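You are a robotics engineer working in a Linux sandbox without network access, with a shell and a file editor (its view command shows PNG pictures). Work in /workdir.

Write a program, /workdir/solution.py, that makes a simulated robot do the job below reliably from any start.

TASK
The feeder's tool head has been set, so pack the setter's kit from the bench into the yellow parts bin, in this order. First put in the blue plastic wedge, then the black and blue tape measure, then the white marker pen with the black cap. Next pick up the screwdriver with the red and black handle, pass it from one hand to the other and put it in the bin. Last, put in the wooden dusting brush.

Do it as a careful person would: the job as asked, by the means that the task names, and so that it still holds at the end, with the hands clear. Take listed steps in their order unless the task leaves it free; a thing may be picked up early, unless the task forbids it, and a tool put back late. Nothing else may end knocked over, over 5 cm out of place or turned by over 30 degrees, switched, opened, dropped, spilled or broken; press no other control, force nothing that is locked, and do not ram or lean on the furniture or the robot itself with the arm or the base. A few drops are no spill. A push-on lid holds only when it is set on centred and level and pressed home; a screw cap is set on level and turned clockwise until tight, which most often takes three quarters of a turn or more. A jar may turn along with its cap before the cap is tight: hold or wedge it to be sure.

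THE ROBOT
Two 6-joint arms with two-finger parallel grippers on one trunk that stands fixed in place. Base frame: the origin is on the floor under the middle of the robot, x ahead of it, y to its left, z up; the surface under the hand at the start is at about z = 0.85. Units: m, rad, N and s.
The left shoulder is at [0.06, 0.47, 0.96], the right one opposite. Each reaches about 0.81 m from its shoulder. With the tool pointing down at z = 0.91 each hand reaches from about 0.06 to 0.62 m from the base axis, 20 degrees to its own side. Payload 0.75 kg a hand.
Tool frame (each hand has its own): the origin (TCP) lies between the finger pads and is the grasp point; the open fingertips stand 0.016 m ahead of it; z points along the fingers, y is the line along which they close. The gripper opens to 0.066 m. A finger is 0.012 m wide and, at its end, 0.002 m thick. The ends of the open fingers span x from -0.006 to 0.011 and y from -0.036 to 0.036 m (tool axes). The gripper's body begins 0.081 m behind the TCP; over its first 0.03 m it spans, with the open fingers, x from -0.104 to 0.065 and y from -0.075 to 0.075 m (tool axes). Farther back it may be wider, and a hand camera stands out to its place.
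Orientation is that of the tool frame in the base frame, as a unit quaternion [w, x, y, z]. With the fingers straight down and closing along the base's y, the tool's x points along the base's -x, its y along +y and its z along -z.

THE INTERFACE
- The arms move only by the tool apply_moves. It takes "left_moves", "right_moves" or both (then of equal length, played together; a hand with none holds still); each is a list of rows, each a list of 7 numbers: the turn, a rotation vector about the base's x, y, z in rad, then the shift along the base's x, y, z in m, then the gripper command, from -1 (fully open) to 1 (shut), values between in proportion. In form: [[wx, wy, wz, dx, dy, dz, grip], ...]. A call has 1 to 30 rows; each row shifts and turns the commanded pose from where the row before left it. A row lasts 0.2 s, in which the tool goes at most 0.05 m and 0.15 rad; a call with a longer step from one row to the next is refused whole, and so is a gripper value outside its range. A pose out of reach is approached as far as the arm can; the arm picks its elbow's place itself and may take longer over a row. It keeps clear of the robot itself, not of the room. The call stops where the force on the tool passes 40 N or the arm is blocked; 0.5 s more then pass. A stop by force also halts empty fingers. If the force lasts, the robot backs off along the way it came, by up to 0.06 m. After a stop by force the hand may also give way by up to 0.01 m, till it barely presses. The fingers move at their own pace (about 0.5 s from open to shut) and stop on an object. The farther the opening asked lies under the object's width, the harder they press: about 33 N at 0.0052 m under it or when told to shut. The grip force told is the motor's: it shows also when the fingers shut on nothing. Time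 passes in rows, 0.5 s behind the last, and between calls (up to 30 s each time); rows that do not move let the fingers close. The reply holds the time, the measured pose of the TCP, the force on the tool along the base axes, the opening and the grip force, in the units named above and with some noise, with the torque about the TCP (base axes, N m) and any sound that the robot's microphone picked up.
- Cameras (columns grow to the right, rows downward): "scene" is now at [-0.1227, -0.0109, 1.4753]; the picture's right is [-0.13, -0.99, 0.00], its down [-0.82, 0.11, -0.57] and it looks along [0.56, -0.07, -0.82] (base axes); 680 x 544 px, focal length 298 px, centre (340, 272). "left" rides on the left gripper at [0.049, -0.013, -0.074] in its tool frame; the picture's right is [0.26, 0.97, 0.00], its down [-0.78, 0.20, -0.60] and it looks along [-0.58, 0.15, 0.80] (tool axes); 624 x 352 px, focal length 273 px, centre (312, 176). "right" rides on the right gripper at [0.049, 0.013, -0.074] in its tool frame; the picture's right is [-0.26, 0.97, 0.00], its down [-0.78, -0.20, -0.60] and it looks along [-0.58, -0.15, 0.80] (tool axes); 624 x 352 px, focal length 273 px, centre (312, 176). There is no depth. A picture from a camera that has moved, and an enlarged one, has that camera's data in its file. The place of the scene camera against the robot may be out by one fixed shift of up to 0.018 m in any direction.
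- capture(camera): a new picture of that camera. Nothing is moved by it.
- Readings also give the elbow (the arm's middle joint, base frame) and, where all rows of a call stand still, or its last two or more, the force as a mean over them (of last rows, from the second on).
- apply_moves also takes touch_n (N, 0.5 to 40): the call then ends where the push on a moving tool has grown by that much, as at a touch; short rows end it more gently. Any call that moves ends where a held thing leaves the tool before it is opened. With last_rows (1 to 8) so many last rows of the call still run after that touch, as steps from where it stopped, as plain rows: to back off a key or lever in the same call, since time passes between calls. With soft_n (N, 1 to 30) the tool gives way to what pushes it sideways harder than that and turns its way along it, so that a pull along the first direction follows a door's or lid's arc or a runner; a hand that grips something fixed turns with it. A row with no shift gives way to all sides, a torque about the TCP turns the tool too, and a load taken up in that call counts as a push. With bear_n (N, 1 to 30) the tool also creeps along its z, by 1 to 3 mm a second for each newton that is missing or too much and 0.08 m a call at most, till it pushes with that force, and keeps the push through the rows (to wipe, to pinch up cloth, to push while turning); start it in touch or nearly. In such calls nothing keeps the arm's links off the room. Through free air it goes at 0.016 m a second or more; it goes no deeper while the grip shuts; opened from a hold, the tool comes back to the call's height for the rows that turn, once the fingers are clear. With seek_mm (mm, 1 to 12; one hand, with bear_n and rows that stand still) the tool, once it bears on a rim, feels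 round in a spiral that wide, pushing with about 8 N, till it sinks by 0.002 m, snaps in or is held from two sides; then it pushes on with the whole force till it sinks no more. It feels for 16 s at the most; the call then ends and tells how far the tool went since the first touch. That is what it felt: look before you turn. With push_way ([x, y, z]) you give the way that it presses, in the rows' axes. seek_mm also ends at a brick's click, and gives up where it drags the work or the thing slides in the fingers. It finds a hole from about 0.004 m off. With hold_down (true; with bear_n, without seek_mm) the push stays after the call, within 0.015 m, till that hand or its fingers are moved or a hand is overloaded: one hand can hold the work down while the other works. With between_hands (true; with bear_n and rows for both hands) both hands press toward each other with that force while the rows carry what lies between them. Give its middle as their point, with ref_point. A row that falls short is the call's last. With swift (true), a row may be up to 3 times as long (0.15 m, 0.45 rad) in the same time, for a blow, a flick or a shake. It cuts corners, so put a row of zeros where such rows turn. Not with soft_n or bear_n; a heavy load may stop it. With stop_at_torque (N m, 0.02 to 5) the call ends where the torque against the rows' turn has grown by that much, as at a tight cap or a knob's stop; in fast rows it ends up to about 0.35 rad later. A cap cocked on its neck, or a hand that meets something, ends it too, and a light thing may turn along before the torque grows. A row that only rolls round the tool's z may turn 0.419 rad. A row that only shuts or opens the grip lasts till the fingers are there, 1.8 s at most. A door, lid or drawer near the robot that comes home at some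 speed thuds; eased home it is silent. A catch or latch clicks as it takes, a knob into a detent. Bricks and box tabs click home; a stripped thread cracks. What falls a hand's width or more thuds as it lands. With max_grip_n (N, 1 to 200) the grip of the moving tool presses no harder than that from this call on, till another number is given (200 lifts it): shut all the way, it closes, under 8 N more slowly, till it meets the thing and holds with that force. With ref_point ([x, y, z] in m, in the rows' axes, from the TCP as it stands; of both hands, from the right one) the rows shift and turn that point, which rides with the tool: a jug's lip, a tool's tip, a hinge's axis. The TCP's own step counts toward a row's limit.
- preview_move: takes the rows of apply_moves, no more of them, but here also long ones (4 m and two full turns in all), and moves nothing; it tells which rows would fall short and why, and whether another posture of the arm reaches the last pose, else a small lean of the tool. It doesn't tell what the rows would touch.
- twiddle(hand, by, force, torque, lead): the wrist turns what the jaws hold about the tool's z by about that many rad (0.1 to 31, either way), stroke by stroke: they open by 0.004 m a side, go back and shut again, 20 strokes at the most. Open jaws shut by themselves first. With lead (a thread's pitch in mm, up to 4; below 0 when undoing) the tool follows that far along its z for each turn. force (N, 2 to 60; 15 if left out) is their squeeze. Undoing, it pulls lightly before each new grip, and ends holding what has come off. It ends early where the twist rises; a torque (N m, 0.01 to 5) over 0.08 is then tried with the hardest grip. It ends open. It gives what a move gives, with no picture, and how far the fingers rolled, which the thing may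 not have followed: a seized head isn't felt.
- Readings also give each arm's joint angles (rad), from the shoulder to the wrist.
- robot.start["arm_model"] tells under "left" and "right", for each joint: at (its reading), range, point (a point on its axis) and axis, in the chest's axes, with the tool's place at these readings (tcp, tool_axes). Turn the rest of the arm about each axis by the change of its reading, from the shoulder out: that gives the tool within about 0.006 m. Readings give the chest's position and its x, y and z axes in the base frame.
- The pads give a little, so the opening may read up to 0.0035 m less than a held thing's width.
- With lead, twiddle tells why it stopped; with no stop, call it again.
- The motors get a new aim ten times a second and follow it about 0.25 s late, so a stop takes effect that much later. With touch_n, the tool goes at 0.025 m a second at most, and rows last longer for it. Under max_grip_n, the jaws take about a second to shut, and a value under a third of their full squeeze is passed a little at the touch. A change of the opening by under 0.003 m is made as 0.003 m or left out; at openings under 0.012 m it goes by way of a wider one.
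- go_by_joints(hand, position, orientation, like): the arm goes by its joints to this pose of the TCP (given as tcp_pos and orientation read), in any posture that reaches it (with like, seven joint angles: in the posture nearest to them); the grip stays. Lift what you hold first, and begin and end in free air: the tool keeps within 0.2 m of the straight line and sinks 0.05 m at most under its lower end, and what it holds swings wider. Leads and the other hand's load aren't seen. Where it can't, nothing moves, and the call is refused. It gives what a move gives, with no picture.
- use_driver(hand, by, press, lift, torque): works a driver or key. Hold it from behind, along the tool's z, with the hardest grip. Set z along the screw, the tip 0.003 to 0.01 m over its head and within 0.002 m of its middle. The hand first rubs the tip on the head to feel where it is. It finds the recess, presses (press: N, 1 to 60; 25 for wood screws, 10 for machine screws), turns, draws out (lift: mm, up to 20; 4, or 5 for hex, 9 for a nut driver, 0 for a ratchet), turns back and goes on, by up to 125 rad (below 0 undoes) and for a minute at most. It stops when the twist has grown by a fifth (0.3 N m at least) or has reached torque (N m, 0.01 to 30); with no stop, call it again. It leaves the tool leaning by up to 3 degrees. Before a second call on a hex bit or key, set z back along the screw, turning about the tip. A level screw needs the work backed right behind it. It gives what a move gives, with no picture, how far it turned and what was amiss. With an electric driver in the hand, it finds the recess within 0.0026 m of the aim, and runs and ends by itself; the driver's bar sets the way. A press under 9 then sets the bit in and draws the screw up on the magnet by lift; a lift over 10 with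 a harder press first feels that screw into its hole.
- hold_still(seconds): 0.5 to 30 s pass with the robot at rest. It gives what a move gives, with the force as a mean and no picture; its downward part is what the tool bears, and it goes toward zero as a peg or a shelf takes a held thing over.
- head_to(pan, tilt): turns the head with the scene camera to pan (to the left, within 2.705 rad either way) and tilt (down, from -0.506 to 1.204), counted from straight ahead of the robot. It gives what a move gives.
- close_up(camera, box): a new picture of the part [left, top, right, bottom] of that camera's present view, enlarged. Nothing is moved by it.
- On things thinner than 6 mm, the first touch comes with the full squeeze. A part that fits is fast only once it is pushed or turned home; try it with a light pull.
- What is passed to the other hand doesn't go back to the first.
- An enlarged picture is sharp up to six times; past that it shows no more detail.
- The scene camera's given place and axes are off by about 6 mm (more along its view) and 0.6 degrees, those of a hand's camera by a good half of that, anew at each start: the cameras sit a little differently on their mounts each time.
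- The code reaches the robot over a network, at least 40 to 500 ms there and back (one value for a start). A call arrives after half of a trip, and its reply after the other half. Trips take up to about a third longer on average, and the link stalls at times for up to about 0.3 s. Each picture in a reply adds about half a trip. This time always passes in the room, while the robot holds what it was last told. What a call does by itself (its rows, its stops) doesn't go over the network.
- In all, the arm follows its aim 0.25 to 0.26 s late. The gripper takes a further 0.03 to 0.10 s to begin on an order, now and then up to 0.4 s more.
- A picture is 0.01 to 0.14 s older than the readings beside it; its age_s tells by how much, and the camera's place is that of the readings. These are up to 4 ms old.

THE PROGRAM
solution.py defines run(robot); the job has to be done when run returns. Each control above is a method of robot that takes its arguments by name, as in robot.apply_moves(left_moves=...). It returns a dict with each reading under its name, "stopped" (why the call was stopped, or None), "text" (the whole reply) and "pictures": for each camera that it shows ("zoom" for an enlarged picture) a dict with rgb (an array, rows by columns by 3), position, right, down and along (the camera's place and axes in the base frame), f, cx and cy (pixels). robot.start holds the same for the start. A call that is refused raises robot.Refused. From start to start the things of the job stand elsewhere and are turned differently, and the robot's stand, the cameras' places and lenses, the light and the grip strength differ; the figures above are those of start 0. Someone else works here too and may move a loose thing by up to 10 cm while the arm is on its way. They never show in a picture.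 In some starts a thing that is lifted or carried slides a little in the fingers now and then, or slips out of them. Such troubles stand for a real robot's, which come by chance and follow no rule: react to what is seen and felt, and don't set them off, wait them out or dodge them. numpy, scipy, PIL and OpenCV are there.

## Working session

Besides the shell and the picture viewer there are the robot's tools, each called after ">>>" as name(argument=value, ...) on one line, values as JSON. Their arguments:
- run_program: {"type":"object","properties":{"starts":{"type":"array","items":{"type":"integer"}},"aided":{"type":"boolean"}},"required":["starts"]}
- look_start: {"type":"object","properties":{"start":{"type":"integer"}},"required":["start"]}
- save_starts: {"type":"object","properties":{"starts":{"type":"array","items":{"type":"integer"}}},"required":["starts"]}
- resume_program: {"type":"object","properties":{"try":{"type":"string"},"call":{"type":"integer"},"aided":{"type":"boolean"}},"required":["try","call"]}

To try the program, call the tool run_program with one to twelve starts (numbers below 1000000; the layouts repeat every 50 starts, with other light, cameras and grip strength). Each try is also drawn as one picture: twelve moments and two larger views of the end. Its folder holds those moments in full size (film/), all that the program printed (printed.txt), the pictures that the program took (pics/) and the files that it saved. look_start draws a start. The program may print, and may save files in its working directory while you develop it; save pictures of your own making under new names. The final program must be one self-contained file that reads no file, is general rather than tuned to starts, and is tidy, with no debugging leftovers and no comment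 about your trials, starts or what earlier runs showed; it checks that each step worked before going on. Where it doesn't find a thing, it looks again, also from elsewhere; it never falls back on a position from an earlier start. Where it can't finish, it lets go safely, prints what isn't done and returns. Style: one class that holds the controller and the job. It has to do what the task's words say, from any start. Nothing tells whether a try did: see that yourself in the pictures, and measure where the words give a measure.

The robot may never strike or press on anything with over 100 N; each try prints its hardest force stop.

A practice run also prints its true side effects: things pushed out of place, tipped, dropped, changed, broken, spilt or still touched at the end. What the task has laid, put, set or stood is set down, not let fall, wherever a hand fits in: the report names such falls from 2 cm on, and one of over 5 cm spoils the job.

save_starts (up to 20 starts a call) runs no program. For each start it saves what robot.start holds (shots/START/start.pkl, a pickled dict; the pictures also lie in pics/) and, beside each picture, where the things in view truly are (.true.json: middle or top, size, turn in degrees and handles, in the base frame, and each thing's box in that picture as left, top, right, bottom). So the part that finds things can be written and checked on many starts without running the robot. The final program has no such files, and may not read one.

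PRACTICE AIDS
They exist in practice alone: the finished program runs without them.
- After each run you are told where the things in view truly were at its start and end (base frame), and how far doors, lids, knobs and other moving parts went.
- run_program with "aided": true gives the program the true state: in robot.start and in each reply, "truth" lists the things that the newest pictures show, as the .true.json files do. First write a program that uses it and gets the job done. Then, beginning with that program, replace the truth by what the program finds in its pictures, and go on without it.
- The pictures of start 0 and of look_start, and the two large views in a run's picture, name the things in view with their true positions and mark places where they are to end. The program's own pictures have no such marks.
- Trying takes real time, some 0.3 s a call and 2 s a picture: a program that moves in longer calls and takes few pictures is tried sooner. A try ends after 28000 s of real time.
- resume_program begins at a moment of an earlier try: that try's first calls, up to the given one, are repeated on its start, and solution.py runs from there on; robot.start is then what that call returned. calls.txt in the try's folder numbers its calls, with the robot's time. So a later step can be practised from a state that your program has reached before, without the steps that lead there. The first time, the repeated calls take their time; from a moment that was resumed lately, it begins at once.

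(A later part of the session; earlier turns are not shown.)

```bash
cd /workdir/dev; cat p3_vision.py p4_arm.py
```

```text
from p2_model import *
#---8<---


# ---------------------------------------------------------------- pictures

TILE = 0.16


def camera_pose(picture):
    axes = np.stack([picture[key] for key in ("right", "down", "along")], 1)
    return pose(picture["position"], Rotation.from_matrix(axes).as_rotvec())


def make_view(picture):
    """A picture with its camera, a soft mask for each colour of the kit, and masks for what is out of sight."""
    rgb = cv2.GaussianBlur(np.asarray(picture["rgb"], np.float32), (0, 0), 0.7)
    return Record(camera=camera_pose(picture), f=picture["f"], centre=np.array([picture["cx"], picture["cy"]]) - 0.5,
                  rgb=rgb, colours=colour_masks(rgb, bench_colour(rgb)),
                  blind=np.zeros(rgb.shape[:2], np.uint8), hidden=np.zeros(rgb.shape[:2], np.uint8))


def bench_colour(rgb):
    """The colour of the grey bench top, which serves as the picture's white."""
    pixels = rgb[::4, ::4].reshape(-1, 3) + 1
    level = pixels.mean(1)
    grey = (np.ptp(pixels, axis=1) < 0.3 * pixels.max(1)) & (level > 0.55 * np.percentile(level, 90))
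    if grey.mean() < 0.02:
        return np.full(3, max(np.percentile(pixels.max(1), 90), 60.0))
    white = np.median(pixels[grey], axis=0)
    unclipped = grey & (pixels.max(1) < 250)
    if unclipped.mean() > 0.02:
        white = white.mean() * np.median(pixels[unclipped] / level[unclipped, None], axis=0)
    return white


def ramp(x, start, end):
    return np.clip((x - start) / (end - start), 0, 1)


def colour_masks(rgb, white):
    r, g, b = np.moveaxis((rgb + 6) / (white + 6), -1, 0).astype(np.float32)
    warm, sunny, level = np.log(r / g), np.log(g / b), np.maximum(np.maximum(r, g), b)
    lit = ramp(level, 0.15, 0.28)
    masks = {
        "blue": ramp(-warm - sunny, 0.5, 0.8) * lit,
        "yellow": ramp(sunny - warm, 0.3, 0.5) * ramp(warm, -0.15, -0.05) * lit,
        "wood": ramp(warm, 0.08, 0.17) * ramp(warm, 0.6, 0.45) * ramp(sunny, 0.12, 0.22)
        * ramp(sunny - warm, 0.45, 0.28) * lit,
        "red": ramp(warm, 0.35, 0.6) * ramp(sunny - warm, 0.0, -0.2) * lit,
    }
    plain = ramp(np.abs(warm) + np.abs(sunny), 0.5, 0.3)
    masks["dark"] = ramp(level, 0.68, 0.45) * np.maximum(plain, 1 - lit)
    masks["bluish"] = ramp(-warm - sunny, 0.15, 0.35) * lit
    masks["case"] = np.maximum(ramp(level, 0.68, 0.45) * ramp(sunny, 0.5, 0.3) * ramp(warm, 0.5, 0.3),
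                               np.maximum(1 - lit, cv2.morphologyEx(masks["bluish"], cv2.MORPH_CLOSE, np.ones((19, 19)))))
    masks["white"] = ramp(level, 0.55, 0.8) * plain
    masks["steel"] = plain
    return masks


def project(view, points):
    local = apply(inverse(view.camera), points)
    return view.centre + view.f * local[..., :2] / np.maximum(local[..., 2:], 0.005)


def sample(image, pixels, outside=0):
    """The image's values at these (column, row) places; pixels is a grid of them."""
    return cv2.remap(image, pixels.astype(np.float32), None, cv2.INTER_LINEAR, borderValue=outside)


def paint(mask, pixels, value=1):
    """Fills the convex hull of these pixels."""
    hull = cv2.convexHull(np.round(np.clip(pixels, -8000, 8000) * 8).astype(np.int32))
    cv2.fillConvexPoly(mask, hull, value, shift=3)


def inside(polygon, pixels):
    """Which pixels lie in the convex polygon, whose corners are in OpenCV's order."""
    side = np.roll(polygon, -1, 0) - polygon
    offset = pixels[:, None] - polygon
    return np.all(side[:, 0] * offset[..., 1] - side[:, 1] * offset[..., 0] >= 0, axis=1)


def outline(view, parts, T):
    """The visible outline of each part: (colour, points in the thing's frame, pixels, outward normals)."""
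    hulls = []
    for colour, vertices in parts:
        pixels = project(view, apply(T, vertices))
        order = cv2.convexHull(pixels.astype(np.float32), returnPoints=False)[:, 0]
        depth = np.linalg.norm(apply(T, vertices).mean(0) - view.camera[:3, 3])
        hulls.append((colour, vertices[order], pixels[order], depth))
    height, width = view.hidden.shape
    for colour, corners, polygon, depth in hulls:
        if colour in ("white", "steel") or len(corners) < 3:
            continue
        side = np.roll(polygon, -1, 0) - polygon
        length = np.linalg.norm(side, axis=1)
        ends = np.cumsum(length)
        along = np.linspace(0, ends[-1], int(np.clip(ends[-1] / 5, 12, 250)), endpoint=False)
        edge = np.searchsorted(ends, along, side="right")
        share = 1 - (ends[edge] - along) / np.maximum(length[edge], 1e-9)
        points = corners[edge] + share[:, None] * (np.roll(corners, -1, 0) - corners)[edge]
        pixels = project(view, apply(T, points))
        normals = unit(side[edge, ::-1] * [1, -1])
        seen = np.all((pixels > 3) & (pixels < [width - 4, height - 4]), axis=1)
        for other_colour, _, other, other_depth in hulls:
            if other is not polygon and (other_colour == colour or other_depth < depth):
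                seen &= ~inside(other, pixels + 2 * normals)
        if seen.any():
            yield colour, points[seen], pixels[seen], normals[seen]


def find_edges(view, colour, pixels, normals, reach):
    """Looks along each normal for where the colour ends: (offset in pixels, found, open to view)."""
    half = 4
    steps = np.arange(-reach - half, reach + half + 1)
    line = pixels[:, None] + steps[:, None] * normals[:, None]
    blocked = sample(view.hidden, line, 1) > 0
    total = np.cumsum(np.pad(sample(view.colours[colour], line), ((0, 0), (1, 0))), axis=1)
    k = np.arange(half, len(steps) - half)
    drop = (total[:, k] - total[:, k - half] - total[:, k + half + 1] + total[:, k + 1]) / half
    shut = np.cumsum(np.pad(blocked, ((0, 0), (1, 0))), axis=1)
    free = shut[:, k + half + 1] == shut[:, k - half]
    best = np.argmax(drop * free * (1 - 0.4 * np.abs(steps[k]) / reach), axis=1)
    rows = np.arange(len(pixels))
    found = (drop * free)[rows, best] > 0.3
    # The edge itself lies where the picture changes fastest.
    fine = steps[k][best][:, None] + np.arange(-3, 3.1, 0.5)
    profile = sample(view.rgb, pixels[:, None] + fine[..., None] * normals[:, None])
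    slope = np.einsum("nkc,nc->nk", np.diff(profile, axis=1), unit(profile[:, -1] - profile[:, 0]))
    weight = np.maximum(slope - 0.5 * slope.max(1, keepdims=True), 0) + 1e-9
    return (weight * (fine[:, :-1] + 0.25)).sum(1) / weight.sum(1), found, free[:, reach]


def fit(view, parts, guess, spread, reaches, frame=None):
    """Lays a shape's outline on the picture's edges, by a shift and a turn about the frame.

    spread is the standard deviation expected of these six numbers; reaches tells how many pixels far the edges are
    sought, round by round. Returns the pose, the share of the visible outline that matched, and what the edges
    alone say of the six numbers (reading, with its covariance).
    """
    frame = pose(guess[:3, 3]) if frame is None else frame
    spread, x = np.asarray(spread, float), np.zeros(6)
    grain = max(1.0, 0.0005 * view.f / np.linalg.norm(guess[:3, 3] - view.camera[:3, 3]))

    def placed(x):
        return frame @ pose((x * spread)[..., :3], (x * spread)[..., 3:]) @ inverse(frame) @ guess

    for reach in reaches:
        marks = [(points, pixels, normals, *find_edges(view, colour, pixels, normals, reach))
                 for colour, points, pixels, normals in outline(view, parts, placed(x))]
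        if sum(mark[4].sum() for mark in marks) < 8:
            return Record(guess=guess, pose=guess, matched=0.0)
        points, pixels, normals, offset, found, free = (np.concatenate(column) for column in zip(*marks))
        moved = project(view, apply(placed(x + 1e-3 * np.eye(6)), points[found])) - pixels[found]
        jacobian, error, step = (moved * normals[found]).sum(-1).T / 1e-3, -offset[found], np.zeros(6)
        for scale in (reach, reach / 2, reach / 3, reach / 4):
            weight = 1 / (1 + ((error + jacobian @ step) / max(scale, grain)) ** 2) ** 2 / (2 * grain + reach / 4) ** 2
            information = jacobian.T @ (weight[:, None] * jacobian) + np.eye(6)
            step = -np.linalg.solve(information, jacobian.T @ (weight * error) + x)
        x = x + step
    matched = (np.abs(error + jacobian @ step) < 2.2 * grain).sum() / (free | found).sum()
    doubt = np.linalg.inv(information - 0.99 * np.eye(6))
    return Record(guess=guess, pose=placed(x), matched=matched, reading=spread * (doubt @ information @ x),
                  covariance=doubt * np.outer(spread, spread))


def draw_shape(parts, T, eye, to_pixels, size):
    """For each colour of a shape, the mask of where it shows from this eye point."""
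    colours, canvas = sorted({colour for colour, _ in parts}), np.zeros(size, np.uint8)
    placed = [(colour, apply(T, points)) for colour, points in parts]
    for colour, points in sorted(placed, key=lambda part: -np.linalg.norm(part[1].mean(0) - eye)):
        paint(canvas, to_pixels(points), 1 + colours.index(colour))
    return {colour: (canvas == 1 + index).astype(np.uint8) for index, colour in enumerate(colours)}


def judge(view, name, sighting):
    """Adds to a sighting how much of the thing is open to view, and how well that part agrees with the picture."""
    height, width = view.hidden.shape
    eye, parts = view.camera[:3, 3], SHAPES[name]
    masks = draw_shape(parts, sighting.pose, eye, lambda points: project(view, points), (height, width))
    areas = [(view.colours[colour][(mask > 0) & (view.hidden == 0)], colour) for colour, mask in masks.items()]
    fills = [values.mean() for values, colour in areas if len(values) > 30 and colour != "steel"]
    if "case" in masks and fills:
        area = (masks["case"] > 0) & (view.hidden == 0)
        fills += [15 * view.colours["bluish"][area].mean(), 1.5 * view.colours["dark"][area].mean()]
    sighting.shown = (sample(view.hidden, project(view, apply(sighting.pose, CLOUDS[name]))[None], 1) == 0).mean()
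    sighting.quality = sighting.matched * ramp(min(fills, default=0.0), 0.1, 0.5)
    return sighting


def likely_poses(view, name, rest, places):
    """Slides drawings of a thing over the picture, laid flat on the bench, in tiles around these places.

    Returns (score, pose) for the best spot of each tile and heading.
    """
    parts, eye, level = SHAPES[name], view.camera[:3, 3], rest[2, 3]
    cell = 0.006 if name == "bin" else 0.003
    half, slack = 40, round(TILE / 2 / cell) + 2
    steps = cell * np.arange(-half - slack, half + slack + 1)
    results = []
    for place in places:
        middle = np.array([place[0], place[1], level])
        pixels = project(view, middle + np.stack(np.meshgrid(steps, steps, [0.0]), -1)[:, :, 0])
        visible = sample(view.hidden, pixels, 1) == 0
        evidence = {colour: (sample(view.colours[colour], pixels) - 0.5) * visible for colour, _ in parts}
        if (evidence[parts[0][0]][half // 2:-half // 2, half // 2:-half // 2] > 0).sum() < 8:
            continue

        def to_cells(points):
            flat = eye + (points - eye) * (eye[2] - level) / np.maximum(eye[2] - points[:, 2:], 0.01)
            return (flat - middle)[:, :2] / cell + half

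        for yaw in np.radians(np.arange(0, 360, 10)):
            T = pose([place[0], place[1], 0], yaw * UP) @ rest
            score = best = 0.0
            for colour, mask in draw_shape(parts, T, eye, to_cells, (2 * half + 1,) * 2).items():
                if colour != "steel":
                    around = mask if colour == "white" else cv2.dilate(mask, np.ones((7, 7), np.uint8))
                    kernel = (2.0 * mask - around).astype(np.float32) * (0.3 if colour == "white" else 1)
                    score = score + cv2.matchTemplate(evidence[colour], kernel, cv2.TM_CCORR)
                    best += np.abs(kernel).sum() / 2
            _, top, _, spot = cv2.minMaxLoc(score)
            results.append((top / best, shifted(T, [(spot[0] - slack) * cell, (spot[1] - slack) * cell, 0])))
    return results


def sight(view, name, guess, spread):
    """Fits a thing near a guessed pose and judges the fit."""
    pixels_per_metre = view.f / np.linalg.norm(guess[:3, 3] - view.camera[:3, 3])
    reaches = np.geomspace(np.clip(pixels_per_metre * 0.012, 8, 30), np.clip(pixels_per_metre * 0.002, 4, 7), 6)
    return judge(view, name, fit(view, SHAPES[name], guess, spread, reaches.round().astype(int)))


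def search(view, name, rests, places, spread):
    """The best sighting of a thing that lies in one of these ways near one of these places, or None."""
    candidates = sorted((c for rest in rests for c in likely_poses(view, name, rest, places)), key=lambda c: -c[0])
    tried, best = [], None
    for score, T in candidates:
        if len(tried) == 8 or score < max(0.2, 0.6 * candidates[0][0]):
            break
        if all(distance(T, other) > 0.02 or angle_between(T, other) > 0.4 for other in tried):
            tried.append(T)
            sighting = sight(view, name, T, spread)
            sighting.merit = sighting.quality + score
            if best is None or sighting.merit > best.merit:
                best = sighting
    return best
from p2_model import *
#---8<---


# ---------------------------------------------------------------- arms
# Joints: waist, shoulder, elbow, forearm roll, wrist pitch, wrist roll (counted as for the right arm).

SHOULDER = {"left": np.array([0.06, 0.47, 0.96]), "right": np.array([0.06, -0.47, 0.96])}
UPPER_ARM, FOREARM, HAND_LENGTH, WRIST_REACH = np.array([0.06, 0.0, 0.3]), 0.3, 0.2, 0.592
JOINT_LOW = np.array([-1.9, -1.2, 0.55, -2.6, 0.3, -2.85])
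JOINT_HIGH = np.array([1.9, 1.15, 2.75, 2.6, 2.1, 2.85])


def forward(hand, joints):
    """The tool's pose at these joint angles."""
    waist, shoulder, elbow, twist, pitch, roll = np.moveaxis(joints, -1, 0)
    return (pose(SHOULDER[hand]) @ about(2, waist) @ about(1, shoulder) @ pose(UPPER_ARM) @ about(1, elbow)
            @ pose(FOREARM * UP) @ about(2, twist) @ about(1, pitch) @ about(2, roll) @ pose(HAND_LENGTH * UP))


def joints_for(hand, T):
    """The joint angles, elbow up, for a pose of the tool; out of reach the elbow comes out straight."""
    wrist = T[..., :3, 3] - HAND_LENGTH * T[..., :3, 2] - SHOULDER[hand]
    upper, crook = np.linalg.norm(UPPER_ARM), np.arctan2(UPPER_ARM[0], UPPER_ARM[2])
    bend = np.arccos(np.clip(((wrist ** 2).sum(-1) - upper ** 2 - FOREARM ** 2) / (2 * upper * FOREARM), -1, 1))
    waist = np.arctan2(wrist[..., 1], wrist[..., 0])
    shoulder = (np.arctan2(np.hypot(wrist[..., 0], wrist[..., 1]), wrist[..., 2]) - crook
                - np.arctan2(FOREARM * np.sin(bend), upper + FOREARM * np.cos(bend)))
    R = np.swapaxes(about(2, waist) @ about(1, shoulder + bend + crook), -1, -2) @ T
    return np.stack([waist, shoulder, bend + crook, np.arctan2(R[..., 1, 2], R[..., 0, 2]),
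                     np.arccos(np.clip(R[..., 2, 2], -1, 1)), np.arctan2(R[..., 2, 1], -R[..., 2, 0])], -1)


def arm_solids(hand, joints, gap):
    """Generous convex bodies, as points in the base frame, that cover an arm and its hand."""
    T = forward(hand, joints)
    elbow = apply(pose(SHOULDER[hand]) @ about(2, joints[0]) @ about(1, joints[1]), [UPPER_ARM])[0]
    wrist = T[:3, 3] - HAND_LENGTH * T[:3, 2]
    cube = block(*[(-1, 1)] * 3)
    links = [np.vstack([end + 0.042 * cube for end in ends]) for ends in ((SHOULDER[hand], elbow), (elbow, wrist))]
    parts = [apply(T, points) for _, points in HAND_BODY + finger_shape(gap, whole=True)]
    return links + [(points[:, None] + 0.005 * cube).reshape(-1, 3) for points in parts]


def joint_room(hand, T):
    """How far, in rad, the joints stay inside their comfortable range; below zero the pose is out of reach."""
    joints = joints_for(hand, T)
    return np.minimum(joints - JOINT_LOW, JOINT_HIGH - joints).min(-1)


def within_reach(hand, T):
    """T, leaned about the TCP just so far that the wrist comes within reach."""
    to_shoulder = SHOULDER[hand] - T[..., :3, 3]
    span = np.linalg.norm(to_shoulder, axis=-1, keepdims=True)
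    allowed = np.arccos(np.clip((span ** 2 + HAND_LENGTH ** 2 - WRIST_REACH ** 2) / (2 * span * HAND_LENGTH), -1, 1))
    present = np.arccos(np.clip((-T[..., :3, 2] * to_shoulder / span).sum(-1, keepdims=True), -1, 1))
    return pivot(T, unit(np.cross(to_shoulder, T[..., :3, 2])) * np.maximum(present - allowed, 0))


def line(hand, start, end, step):
    """Poses along the straight way from start to end, without the start."""
    share = np.linspace(0, 1, 2 + int(distance(start, end) / step))[1:, None]
    return within_reach(hand, shifted(pivot(start, share * turn_between(start, end)), share * (end - start)[:3, 3]))


def paced(hand, joints):
    """Poses, one for each row of a move, along the way through these joint angles."""
    def resampled(joints, marks, at):
        return np.stack([np.interp(at, marks, column) for column in joints.T], 1)

    fine = resampled(joints, np.arange(len(joints)), np.linspace(0, len(joints) - 1, 12 * len(joints)))
    poses = forward(hand, fine)
    rows = np.maximum(distance(poses[:-1], poses[1:]) / 0.035, angle_between(poses[:-1], poses[1:]) / 0.12)
    rows = np.concatenate([[0], np.cumsum(rows + 1e-9)])
    return forward(hand, resampled(fine, rows, np.linspace(0, rows[-1], int(rows[-1]) + 2)))
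```

```bash
cd /workdir/dev; cat p5_plan.py; sed -n 1,330p p6_job.py
```

```text
from p3_vision import *
from p4_arm import *
#---8<---


# ---------------------------------------------------------------- planning
# Costs are in metres of height that a thing is let go above its resting place; other drawbacks are weighed alike.

GRID, GRID_ORIGIN, GRID_SIZE = 0.002, np.array([-0.1, -0.9]), (900, 600)
DOWN = about(1, np.pi)
FULL_GAP = 0.066
BIN_FLOOR, BIN_RIM, BIN_INSIDE = BENCH + 0.004, BENCH + 0.125, np.array([0.07, 0.111])
PLACE_RANGES = [(-0.05, 0.05), (-0.095, 0.095), (-3.3, 3.3), (-0.8, 0.8), (-1.0, 1.0)]


def relief(things, margin):
    """A height map of the bench with these (name, pose) things on it, each widened by the margin."""
    heights = np.full(GRID_SIZE, BENCH, np.float32)
    for points in sorted((apply(T, p) for name, T in things for _, p in SHAPES[name]), key=lambda p: p[:, 2].max()):
        paint(heights, (points[:, :2] - GRID_ORIGIN) / GRID, float(points[:, 2].max()))
    size = 2 * round(margin / GRID) + 1
    return cv2.dilate(heights, cv2.getStructuringElement(cv2.MORPH_ELLIPSE, (size, size)))


def headroom(heights, T, points):
    """How far the points, at the poses T, could sink before they touch the height map."""
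    world = T[..., :3, :].astype(np.float32) @ np.vstack([points.T, np.ones(len(points))]).astype(np.float32)
    column, row = (np.clip((world[..., i, :] - float(GRID_ORIGIN[i])) / GRID + 0.5, 0, GRID_SIZE[1 - i] - 1)
                   .astype(np.int32) for i in (0, 1))
    return (world[..., 2, :] - heights[row, column]).min(-1)


def minimise(cost, ranges, rng):
    """An evolutionary search; cost takes one array for each parameter. Returns the best ones and their cost."""
    low, high = np.transpose(ranges)
    trials = rng.uniform(low, high, (12000, len(low)))
    for step in (0.2, 0.15, 0.1, 0.07, 0.05, 0.03, 0.02, 0.01, 0.0):
        costs = cost(*trials.T)
        best = trials[np.argsort(costs)[:150]]
        children = np.repeat(best, 16, axis=0)
        changes = rng.normal(size=children.shape) * (rng.random(children.shape) < 0.5) * step * (high - low)
        trials = np.vstack([best, np.clip(children + changes, low, high)])
    return best[0], float(costs.min())


def strain(hand, T):
    """A penalty for poses that the arm can't take."""
    wrist = np.linalg.norm(T[..., :3, 3] - HAND_LENGTH * T[..., :3, 2] - SHOULDER[hand], axis=-1)
    return 10 * np.maximum(wrist - WRIST_REACH, 0) + np.maximum(-joint_room(hand, T), 0)


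def strain_from_above(hand, T):
    """A penalty for poses that the arm can't take, or can't come down to."""
    return strain(hand, T) + strain(hand, within_reach(hand, shifted(T, 0.12 * UP)))


def width_between_fingers(name, hold):
    """The width of a thing where it is gripped; hold is its pose in the tool frame."""
    points = apply(hold, CLOUDS[name])
    return float(np.ptp(points[np.argsort(np.hypot(points[:, 0], points[:, 2]))[:30], 1]))


def grasp_poses(name, P, along, pitch, roll, flip):
    """Grasps of a thing that lies at P: the tool's poses, and the thing's pose in the tool once it is gripped."""
    point = apply(P, np.array(HOLDS[name].point) + np.multiply.outer(along, [1, 0, 0]))
    point[..., 2] = np.maximum(point[..., 2] + 0.007, BENCH + 0.0185)
    level = pose(point) @ about(2, heading(P))
    hand = about(1, pitch) @ about(2, np.pi * (flip > 0)) @ DOWN
    return level @ about(0, roll) @ hand, inverse(level @ hand) @ P


def grasp_cost(hand, heights, gap, G, pitch, roll):
    """How awkward these grasps are among the things on the height map."""
    clash = np.maximum(-0.002 - headroom(heights, G, hand_cloud(gap)), 0)
    clash += np.maximum(0.015 - headroom(heights, G, BODY_CLOUD), 0)
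    return 0.015 * pitch ** 2 + 0.03 * np.abs(roll) + 0.1 * roll ** 2 + 10 * clash + strain_from_above(hand, G)


def placing(hand, name, hold, pit, x, y, yaw, slope, roll):
    """Lowers a held thing into the bin as far as it and the hand go: the tool's poses, and their costs.

    The last five parameters give the thing's place and attitude in the bin's frame.
    """
    inner = pose(np.stack([x, y, 0 * x], -1)) @ about(2, yaw) @ about(1, slope) @ about(0, roll) @ pit.attitude
    P = pit.pose @ inner
    T = P @ inverse(hold)
    under_thing = headroom(pit.heights, P, CLOUDS[name])
    sink = np.minimum(under_thing, headroom(pit.heights, T, hand_cloud(pit.gap)) - 0.002)
    T = shifted(T, -np.multiply.outer(sink, UP))
    outside = np.abs(apply(inner, CLOUDS[name][:24])[..., :2]).max(-2) - BIN_INSIDE + 0.003
    height = apply(P, [HOLDS[name].point])[..., 0, 2] - sink - pit.lowest
    cost = height + 0.5 * (under_thing - sink) + 0.01 * slope ** 2 + 0.02 * roll ** 2 * (not HOLDS[name].round)
    cost += pit.aside * (0.15 - np.abs(x) - np.abs(y)) + pit.lengthwise * np.abs(np.cos(yaw))
    return T, cost + 5 * np.maximum(outside, 0).sum(-1) + strain_from_above(hand, T)


def handle_hold(along, pitch, flip):
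    """A round thing's pose in the tool when it is gripped in the air at this place on its axis."""
    grip = pose(np.multiply.outer(along, [1, 0, 0]) + 0.003 * UP) @ about(1, pitch) @ about(2, np.pi * (flip > 0))
    return inverse(grip @ DOWN)


def backed(T, by):
    """T drawn back along the fingers."""
    return T @ pose(-by * UP)


def room_between_hands(giver_hold, taker_hold, rolls):
    """For each roll of the taker about the held thing's axis, how close the two hands come during the pass."""
    giver = cKDTree(apply(inverse(giver_hold), np.vstack([hand_cloud(0.03), hand_cloud(FULL_GAP)])))
    points = np.vstack([hand_cloud(0.03)] + [hand_cloud(FULL_GAP) - back * UP for back in (0, 0.015, 0.03, 0.06)])
    return np.array([giver.query(apply(about(0, roll) @ inverse(taker_hold), points))[0].min() for roll in rolls])
from p5_plan import *
#---8<---


# ---------------------------------------------------------------- the job

KIT = {"wedge": "blue wedge", "tape": "tape measure", "marker": "marker pen", "screwdriver": "screwdriver",
       "brush": "dusting brush"}
OTHER = {"left": "right", "right": "left"}
PARKED = {hand: pose([0.25, SHOULDER[hand][1], 1.16]) @ DOWN for hand in OTHER}
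SAFE_HEIGHT = BIN_RIM + 0.035
BENCH_TILES = np.array([(x, y) for x in np.arange(0.24, 0.8, TILE) for y in np.arange(-0.64, 0.65, TILE)])

# What is estimated: each arm's joint offsets, the scene camera's shift and turn, each thing's x, y and heading.
SLOTS = {"left": slice(0, 6), "right": slice(6, 12), "scene": slice(12, 18),
         **{name: slice(18 + 3 * i, 21 + 3 * i) for i, name in enumerate(SHAPES)}}
JOINT_DOUBT, JOINT_DRIFT = np.radians([0.8, 0.9, 0.9, 2.2, 2.2, 2.2]), np.radians([0.08, 0.12, 0.12, 0.25, 0.25, 0.25])
SCENE_DOUBT, PLACE_DOUBT = np.array([0.011, 0.011, 0.013, 0.01, 0.01, 0.01]), np.array([0.05, 0.05, 0.3])
SIGHT_DOUBT = np.array([0.001, 0.001, 0.001, 0.005, 0.005, 0.005])


class KitPacker:
    """Packs the setter's kit into the parts bin."""

    def __init__(self, robot):
        self.robot, self.readings = robot, robot.start
        self.rng = np.random.default_rng(0)
        self.gaps = dict.fromkeys(OTHER, FULL_GAP)      # the openings last asked for
        self.held = dict.fromkeys(OTHER)                # for each hand, the name and the hold of what it carries
        self.poses = {}                                 # the bin, and the things that lie on the bench
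        self.packed = {}                                # the things in the bin, with their poses in its frame
        self.taker = None                               # the hand that the screwdriver has been passed to
        self.errors = np.zeros(18)
        self.covariance = np.diag(np.concatenate([JOINT_DOUBT, JOINT_DOUBT, SCENE_DOUBT] + [PLACE_DOUBT] * 6) ** 2)
        self.given_mounts = {hand: inverse(self.reported(hand)) @ camera_pose(robot.start["pictures"][hand])
                             for hand in OTHER}
        self.mounts, self.mount_match = dict(self.given_mounts), dict.fromkeys(OTHER, 0.7)
        self.practised = set()                          # the hands whose cameras have seen the bin
        self.scene = None                               # the scene camera's whole view

    # ------------------------------------------------------------ moving

    def reported(self, hand):
        w, x, y, z = self.readings[hand + "_orientation"]
        return pose(self.readings[hand + "_tcp_pos"], Rotation.from_quat([x, y, z, w]).as_rotvec())

    def joints(self, hand):
        return joints_for(hand, self.reported(hand)) + self.errors[SLOTS[hand]]

    def tool(self, hand):
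        """Where the tool truly is."""
        return forward(hand, self.joints(hand))

    def gap(self, hand):
        return self.readings[hand + "_finger_gap"]

    def holding(self, hand):
        return self.held[hand] is not None and self.gap(hand) > 0.003

    def outer_points(self, hand):
        """The hand and what it carries, as points in the tool frame."""
        points, held = hand_cloud(self.gap(hand)), self.held[hand]
        return np.vstack([points, apply(held.hold, CLOUDS[held.name])]) if held else points

    def send(self, hand, rows, **options):
        grip = 1 - 2 * self.gaps[hand] / FULL_GAP
        moves = [[float(value) for value in (*row, grip)] for row in rows]
        self.readings = self.robot.apply_moves(**{hand + "_moves": moves}, **options)
        return self.readings["stopped"] is None

    def open_to(self, hand, gap):
        """Sets the fingers' opening; 0 grips."""
        self.gaps[hand] = min(gap, FULL_GAP)
        for _ in range(4):
            before = self.gap(hand)
            self.send(hand, np.zeros((3, 6)))
            if min(abs(self.gap(hand) - before), abs(self.gap(hand) - self.gaps[hand])) < 0.002:
                break

    def follow(self, hand, path, **options):
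        """Moves through these true poses, from wherever the tool is. False if it was stopped."""
        joints = np.vstack([self.joints(hand), joints_for(hand, np.asarray(path))]) - self.errors[SLOTS[hand]]
        poses = paced(hand, joints)
        for first in range(0, len(poses) - 1, 30):
            part = poses[first:first + 31]
            rows = np.hstack([turn_between(part[:-1], part[1:]), np.diff(part[:, :3, 3], axis=0)])
            if not self.send(hand, rows, **options) or distance(self.reported(hand), part[-1]) > 0.04:
                return False
        return True

    def settle(self, hand, goal, tolerance=0.002, **options):
        """Works off what the soft joints leave of a move."""
        for attempt in range(3):
            now = self.tool(hand)
            askew = attempt == 0 and angle_between(now, goal) > 0.025
            if not askew and distance(now, goal) < tolerance:
                break
            self.follow(hand, [goal if askew else shifted(now, (goal - now)[:3, 3])], **options)

    def ease_to(self, hand, goal):
        """Goes straight to a pose in short stages that stop at a touch. Returns the distance that is left."""
        for stage in line(hand, self.tool(hand), goal, 0.03):
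            if not any(self.follow(hand, [stage], touch_n=10) for _ in range(3)):
                break
        else:
            self.settle(hand, goal, touch_n=10)
        return distance(self.tool(hand), goal)

    def aloft(self, hand, T):
        """T raised till the hand and its load would pass over the bin."""
        for _ in range(3):
            lack = np.maximum(SAFE_HEIGHT - apply(T, self.outer_points(hand))[..., 2].min(-1), 0)
            T = within_reach(hand, shifted(T, np.multiply.outer(lack, UP)))
        return T

    def rise(self, hand):
        now = self.tool(hand)
        return self.follow(hand, line(hand, now, self.aloft(hand, shifted(now, 0.01 * UP)), 0.015))

    def travel(self, hand, goal):
        """Goes to a pose in free air, over whatever stands in the way. False if the load was lost or it is stuck."""
        heights = relief(self.poses.items(), 0.02)
        for _ in range(3):
            now = self.tool(hand)
            path = forward(hand, np.linspace(self.joints(hand), joints_for(hand, goal), 24))
            if headroom(heights, path, self.outer_points(hand)).min() < 0.03:
                first, last = self.aloft(hand, now), self.aloft(hand, goal)
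                across = forward(hand, np.linspace(joints_for(hand, first), joints_for(hand, last), 24))
                path = np.vstack([line(hand, now, first, 0.015), self.aloft(hand, across), line(hand, last, goal, 0.015)])
            arrived = self.follow(hand, path)
            if self.held[hand] and not self.holding(hand):
                return False
            if arrived:
                return True
        return False

    def park(self, hand):
        if distance(self.tool(hand), PARKED[hand]) > 0.04:
            self.travel(hand, PARKED[hand])

    # ------------------------------------------------------------ seeing

    def camera(self, view, errors):
        """Where a view was truly taken from, given these errors."""
        own = errors[..., SLOTS[view.source]]
        if view.source == "scene":
            return view.given @ pose(own[..., :3], own[..., 3:])
        return forward(view.source, view.joints + own) @ self.mounts[view.source]

    def hand_view(self, hand):
        view = make_view(self.robot.capture(camera=hand)["pictures"][hand])
        view.source, view.joints = hand, joints_for(hand, view.camera @ inverse(self.given_mounts[hand]))
        if self.mount_match[hand] < 0.95 and self.gap(hand) > FULL_GAP - 0.002:
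            self.measure_mount(view)
        view.camera = self.mounts[hand]
        for _, points in finger_shape(self.gap(hand), whole=True):
            paint(view.blind, project(view, points))
        view.blind = cv2.dilate(view.blind, np.ones((9, 9), np.uint8))
        self.covariance[SLOTS[hand], SLOTS[hand]] += np.diag(JOINT_DRIFT ** 2)
        return view

    def measure_mount(self, view):
        """Finds how a hand's camera sits, from the open fingers in its picture."""
        hand = view.source
        view.camera, view.hidden = self.given_mounts[hand], np.ones_like(view.blind)
        view.hidden[:-72, 70:-70] = 0
        seen = fit(view, finger_shape(self.gap(hand)), np.eye(4), [0.002, 0.002, 0.004] + [0.003] * 3,
                   (24, 14, 8, 5, 4), frame=view.camera)
        if seen.matched > self.mount_match[hand]:
            self.mounts[hand], self.mount_match[hand] = inverse(seen.pose) @ view.camera, seen.matched

    def scene_view(self, points=None):
        """The scene camera's picture, enlarged to show these points if any are given."""
        if points is None:
            picture = self.robot.capture(camera="scene")["pictures"]["scene"]
        else:
            pixels, size = project(self.scene, points), np.array(self.scene.blind.shape[::-1])
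            half = size / 2 * np.clip((np.ptp(pixels, axis=0) / size).max(), 0.25, 1)
            middle = np.clip((pixels.min(0) + pixels.max(0)) / 2, half, size - half)
            box = [int(edge) for edge in (*(middle - half), *(middle + half))]
            picture = self.robot.close_up(camera="scene", box=box)["pictures"]["zoom"]
        view = make_view(picture)
        view.source, view.given = "scene", view.camera
        view.camera = self.camera(view, self.errors)
        for hand in OTHER:
            for points in arm_solids(hand, self.joints(hand), self.gap(hand)):
                paint(view.blind, project(view, points))
        return view

    def aim(self, view, name):
        """Readies a view for a look at one thing: whatever else is known in it counts as hidden."""
        view.camera, view.hidden = self.camera(view, self.errors), view.blind.copy()
        others = list(self.poses.items())
        others += [(held.name, self.tool(hand) @ held.hold) for hand, held in self.held.items() if held]
        carried = [held.name for held in self.held.values() if held]
        for other, T in others:
            in_front = name != "bin" and name not in carried or other in carried
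            if other != name and in_front:
                middle = corners(SHAPES[other]).mean(0)
                paint(view.hidden, project(view, apply(T, middle + (corners(SHAPES[other]) - middle) * 1.06)))

    def apparent(self, view, name, guess, change):
        """How a thing would appear moved from the guess (shift and turn), were the estimate changed like this."""
        own = change[..., SLOTS[name]]
        P = pivot(shifted(self.poses[name], own * [1, 1, 0]), own * UP)
        seen = view.camera @ inverse(self.camera(view, self.errors + change[..., :18])) @ P
        return np.hstack([(seen - guess)[..., :3, 3], turn_between(guess, seen)])

    def fuse(self, view, name, seen):
        """Improves the whole estimate by a sighting, unless the two contradict each other."""
        change = np.zeros(len(self.covariance))
        steps = np.vstack([change, 1e-4 * np.eye(len(change))])
        for _ in range(2):
            values = self.apparent(view, name, seen.guess, change + steps)
            jacobian = (values[1:] - values[0]).T / 1e-4
            miss = seen.reading - values[0] + jacobian @ change
            doubt = jacobian @ self.covariance @ jacobian.T + 4 * seen.covariance + np.diag(SIGHT_DOUBT ** 2)
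            gain = self.covariance @ jacobian.T @ np.linalg.inv(doubt)
            change = gain @ miss
        seen.surprise = miss @ np.linalg.solve(doubt, miss)
        if seen.surprise > 30:
            return False
        self.covariance = self.covariance - gain @ doubt @ gain.T
        self.errors = self.errors + change[:18]
        for other, P in self.poses.items():
            self.poses[other] = pivot(shifted(P, change[SLOTS[other]] * [1, 1, 0]), change[SLOTS[other]] * UP)
        return True

    def accept(self, view, name, seen):
        """Takes a sighting in; if it isn't where the thing was thought to be, the thing has been moved."""
        if name in self.poses and self.fuse(view, name, seen):
            return True
        before = dict(self.poses), self.covariance.copy()
        self.poses[name] = seen.guess
        self.covariance[SLOTS[name], :] = self.covariance[:, SLOTS[name]] = 0
        self.covariance[SLOTS[name], SLOTS[name]] = np.diag(PLACE_DOUBT ** 2)
        if self.fuse(view, name, seen):
            return True
        self.poses, self.covariance = before
        return False

    def spread(self, view):
        """How far a thing may appear shifted and turned from where it is looked for."""
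        own = np.diag(self.covariance)[SLOTS[view.source]]
        lean = 0.02 + np.sqrt(own[3:].mean())
        return np.array([0.012, 0.012, 0.2 * lean, lean, lean, 0.12])

    def confirm(self, view, name):
        """Looks for a thing just where it is thought to be."""
        self.aim(view, name)
        seen = sight(view, name, self.poses[name], self.spread(view))
        return seen.quality > 0.65 and seen.shown > 0.25 and self.fuse(view, name, seen)

    def discover(self, view, name, places):
        """Looks for a thing around these places, lying in any way."""
        self.aim(view, name)
        rests = resting_poses(name)
        seen = search(view, name, rests[:1], places, self.spread(view))
        if len(rests) > 1 and (seen is None or seen.quality < 0.7):
            seen = search(view, name, rests, places, self.spread(view))
        return seen is not None and seen.quality > 0.58 and seen.shown > 0.3 and self.accept(view, name, seen)

    def locate(self, view, name):
        """Looks for a thing where it was, and then as far around as someone may have moved it."""
        around = self.poses[name][:2, 3] + TILE / 2 * np.array([(-1, -1), (-1, 1), (1, -1), (1, 1)])
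        return self.confirm(view, name) or self.discover(view, name, around)

    def take_stock(self, view, *apart_from):
        """Uses whichever known things a view shows to improve the estimate."""
        for name in list(self.poses):
            if name not in apart_from:
                self.confirm(view, name)

    def survey(self, names):
        """Looks over both halves of the bench, with the arms out of the way, for things not yet found."""
        for hand in OTHER:
            self.park(hand)
        for sides in ((-0.08, 0.62), (-0.62, 0.08)):
            if any(name not in self.poses for name in names):
                view = self.scene_view(block((0.25, 0.75), sides, [BENCH]))
                places = BENCH_TILES[np.abs(BENCH_TILES[:, 1] - np.mean(sides)) < 0.42]
                self.take_stock(view)
                for name in names:
                    if name not in self.poses:
                        self.discover(view, name, places)

    def lookouts(self, hand, spot, height):
        """Poses from which a hand's camera sees a spot of the bench, from several sides."""
        away = np.arctan2(*(spot - SHOULDER[hand][:2])[::-1])
        for turn in (0.0, 0.9, -0.9):
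            T = pose([*spot, BENCH + height]) @ about(2, away + turn) @ pose([-0.05, 0, 0]) @ DOWN
            T = self.aloft(hand, within_reach(hand, T))
            if strain(hand, T) < 0.01:
                yield T

    def find(self, name):
        """Looks for a thing everywhere: with the scene camera, then from above with the hands' cameras."""
        self.poses.pop(name, None)
        self.survey([name])
        spots = np.array([(x, y) for y in (0.12, -0.12, 0.36, -0.36, 0.58, -0.58) for x in (0.6, 0.36)])
        if "bin" in self.poses:
            spots = spots[np.argsort(np.linalg.norm(spots - self.poses["bin"][:2, 3] - [0.12, 0], axis=1))]
        for spot in spots:
            if name in self.poses:
                break
            hand = "left" if spot[1] > 0 else "right"
            self.park(OTHER[hand])
            for T in itertools.islice(self.lookouts(hand, spot, 0.26), 1):
                self.travel(hand, T)
                view = self.hand_view(hand)
                self.take_stock(view)
                self.discover(view, name, BENCH_TILES[np.linalg.norm(BENCH_TILES - spot, axis=1) < 0.3])
        return name in self.poses

    def view_bin(self, hand, count):
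        """Looks at the bin with an empty hand from so many sides, which also tells that arm's errors."""
        self.park(OTHER[hand])
        self.open_to(hand, FULL_GAP)
        for T in itertools.islice(self.lookouts(hand, self.poses["bin"][:2, 3], 0.26), count):
            self.travel(hand, T)
            view = self.hand_view(hand)
            if self.locate(view, "bin"):
                self.practised.add(hand)
            self.take_stock(view, "bin")

    def check_hold(self, hand):
        """Tells whether a hand still has its load, and measures how that now sits between the fingers."""
        if not self.holding(hand):
            return False
        held, view = self.held[hand], self.hand_view(hand)
```

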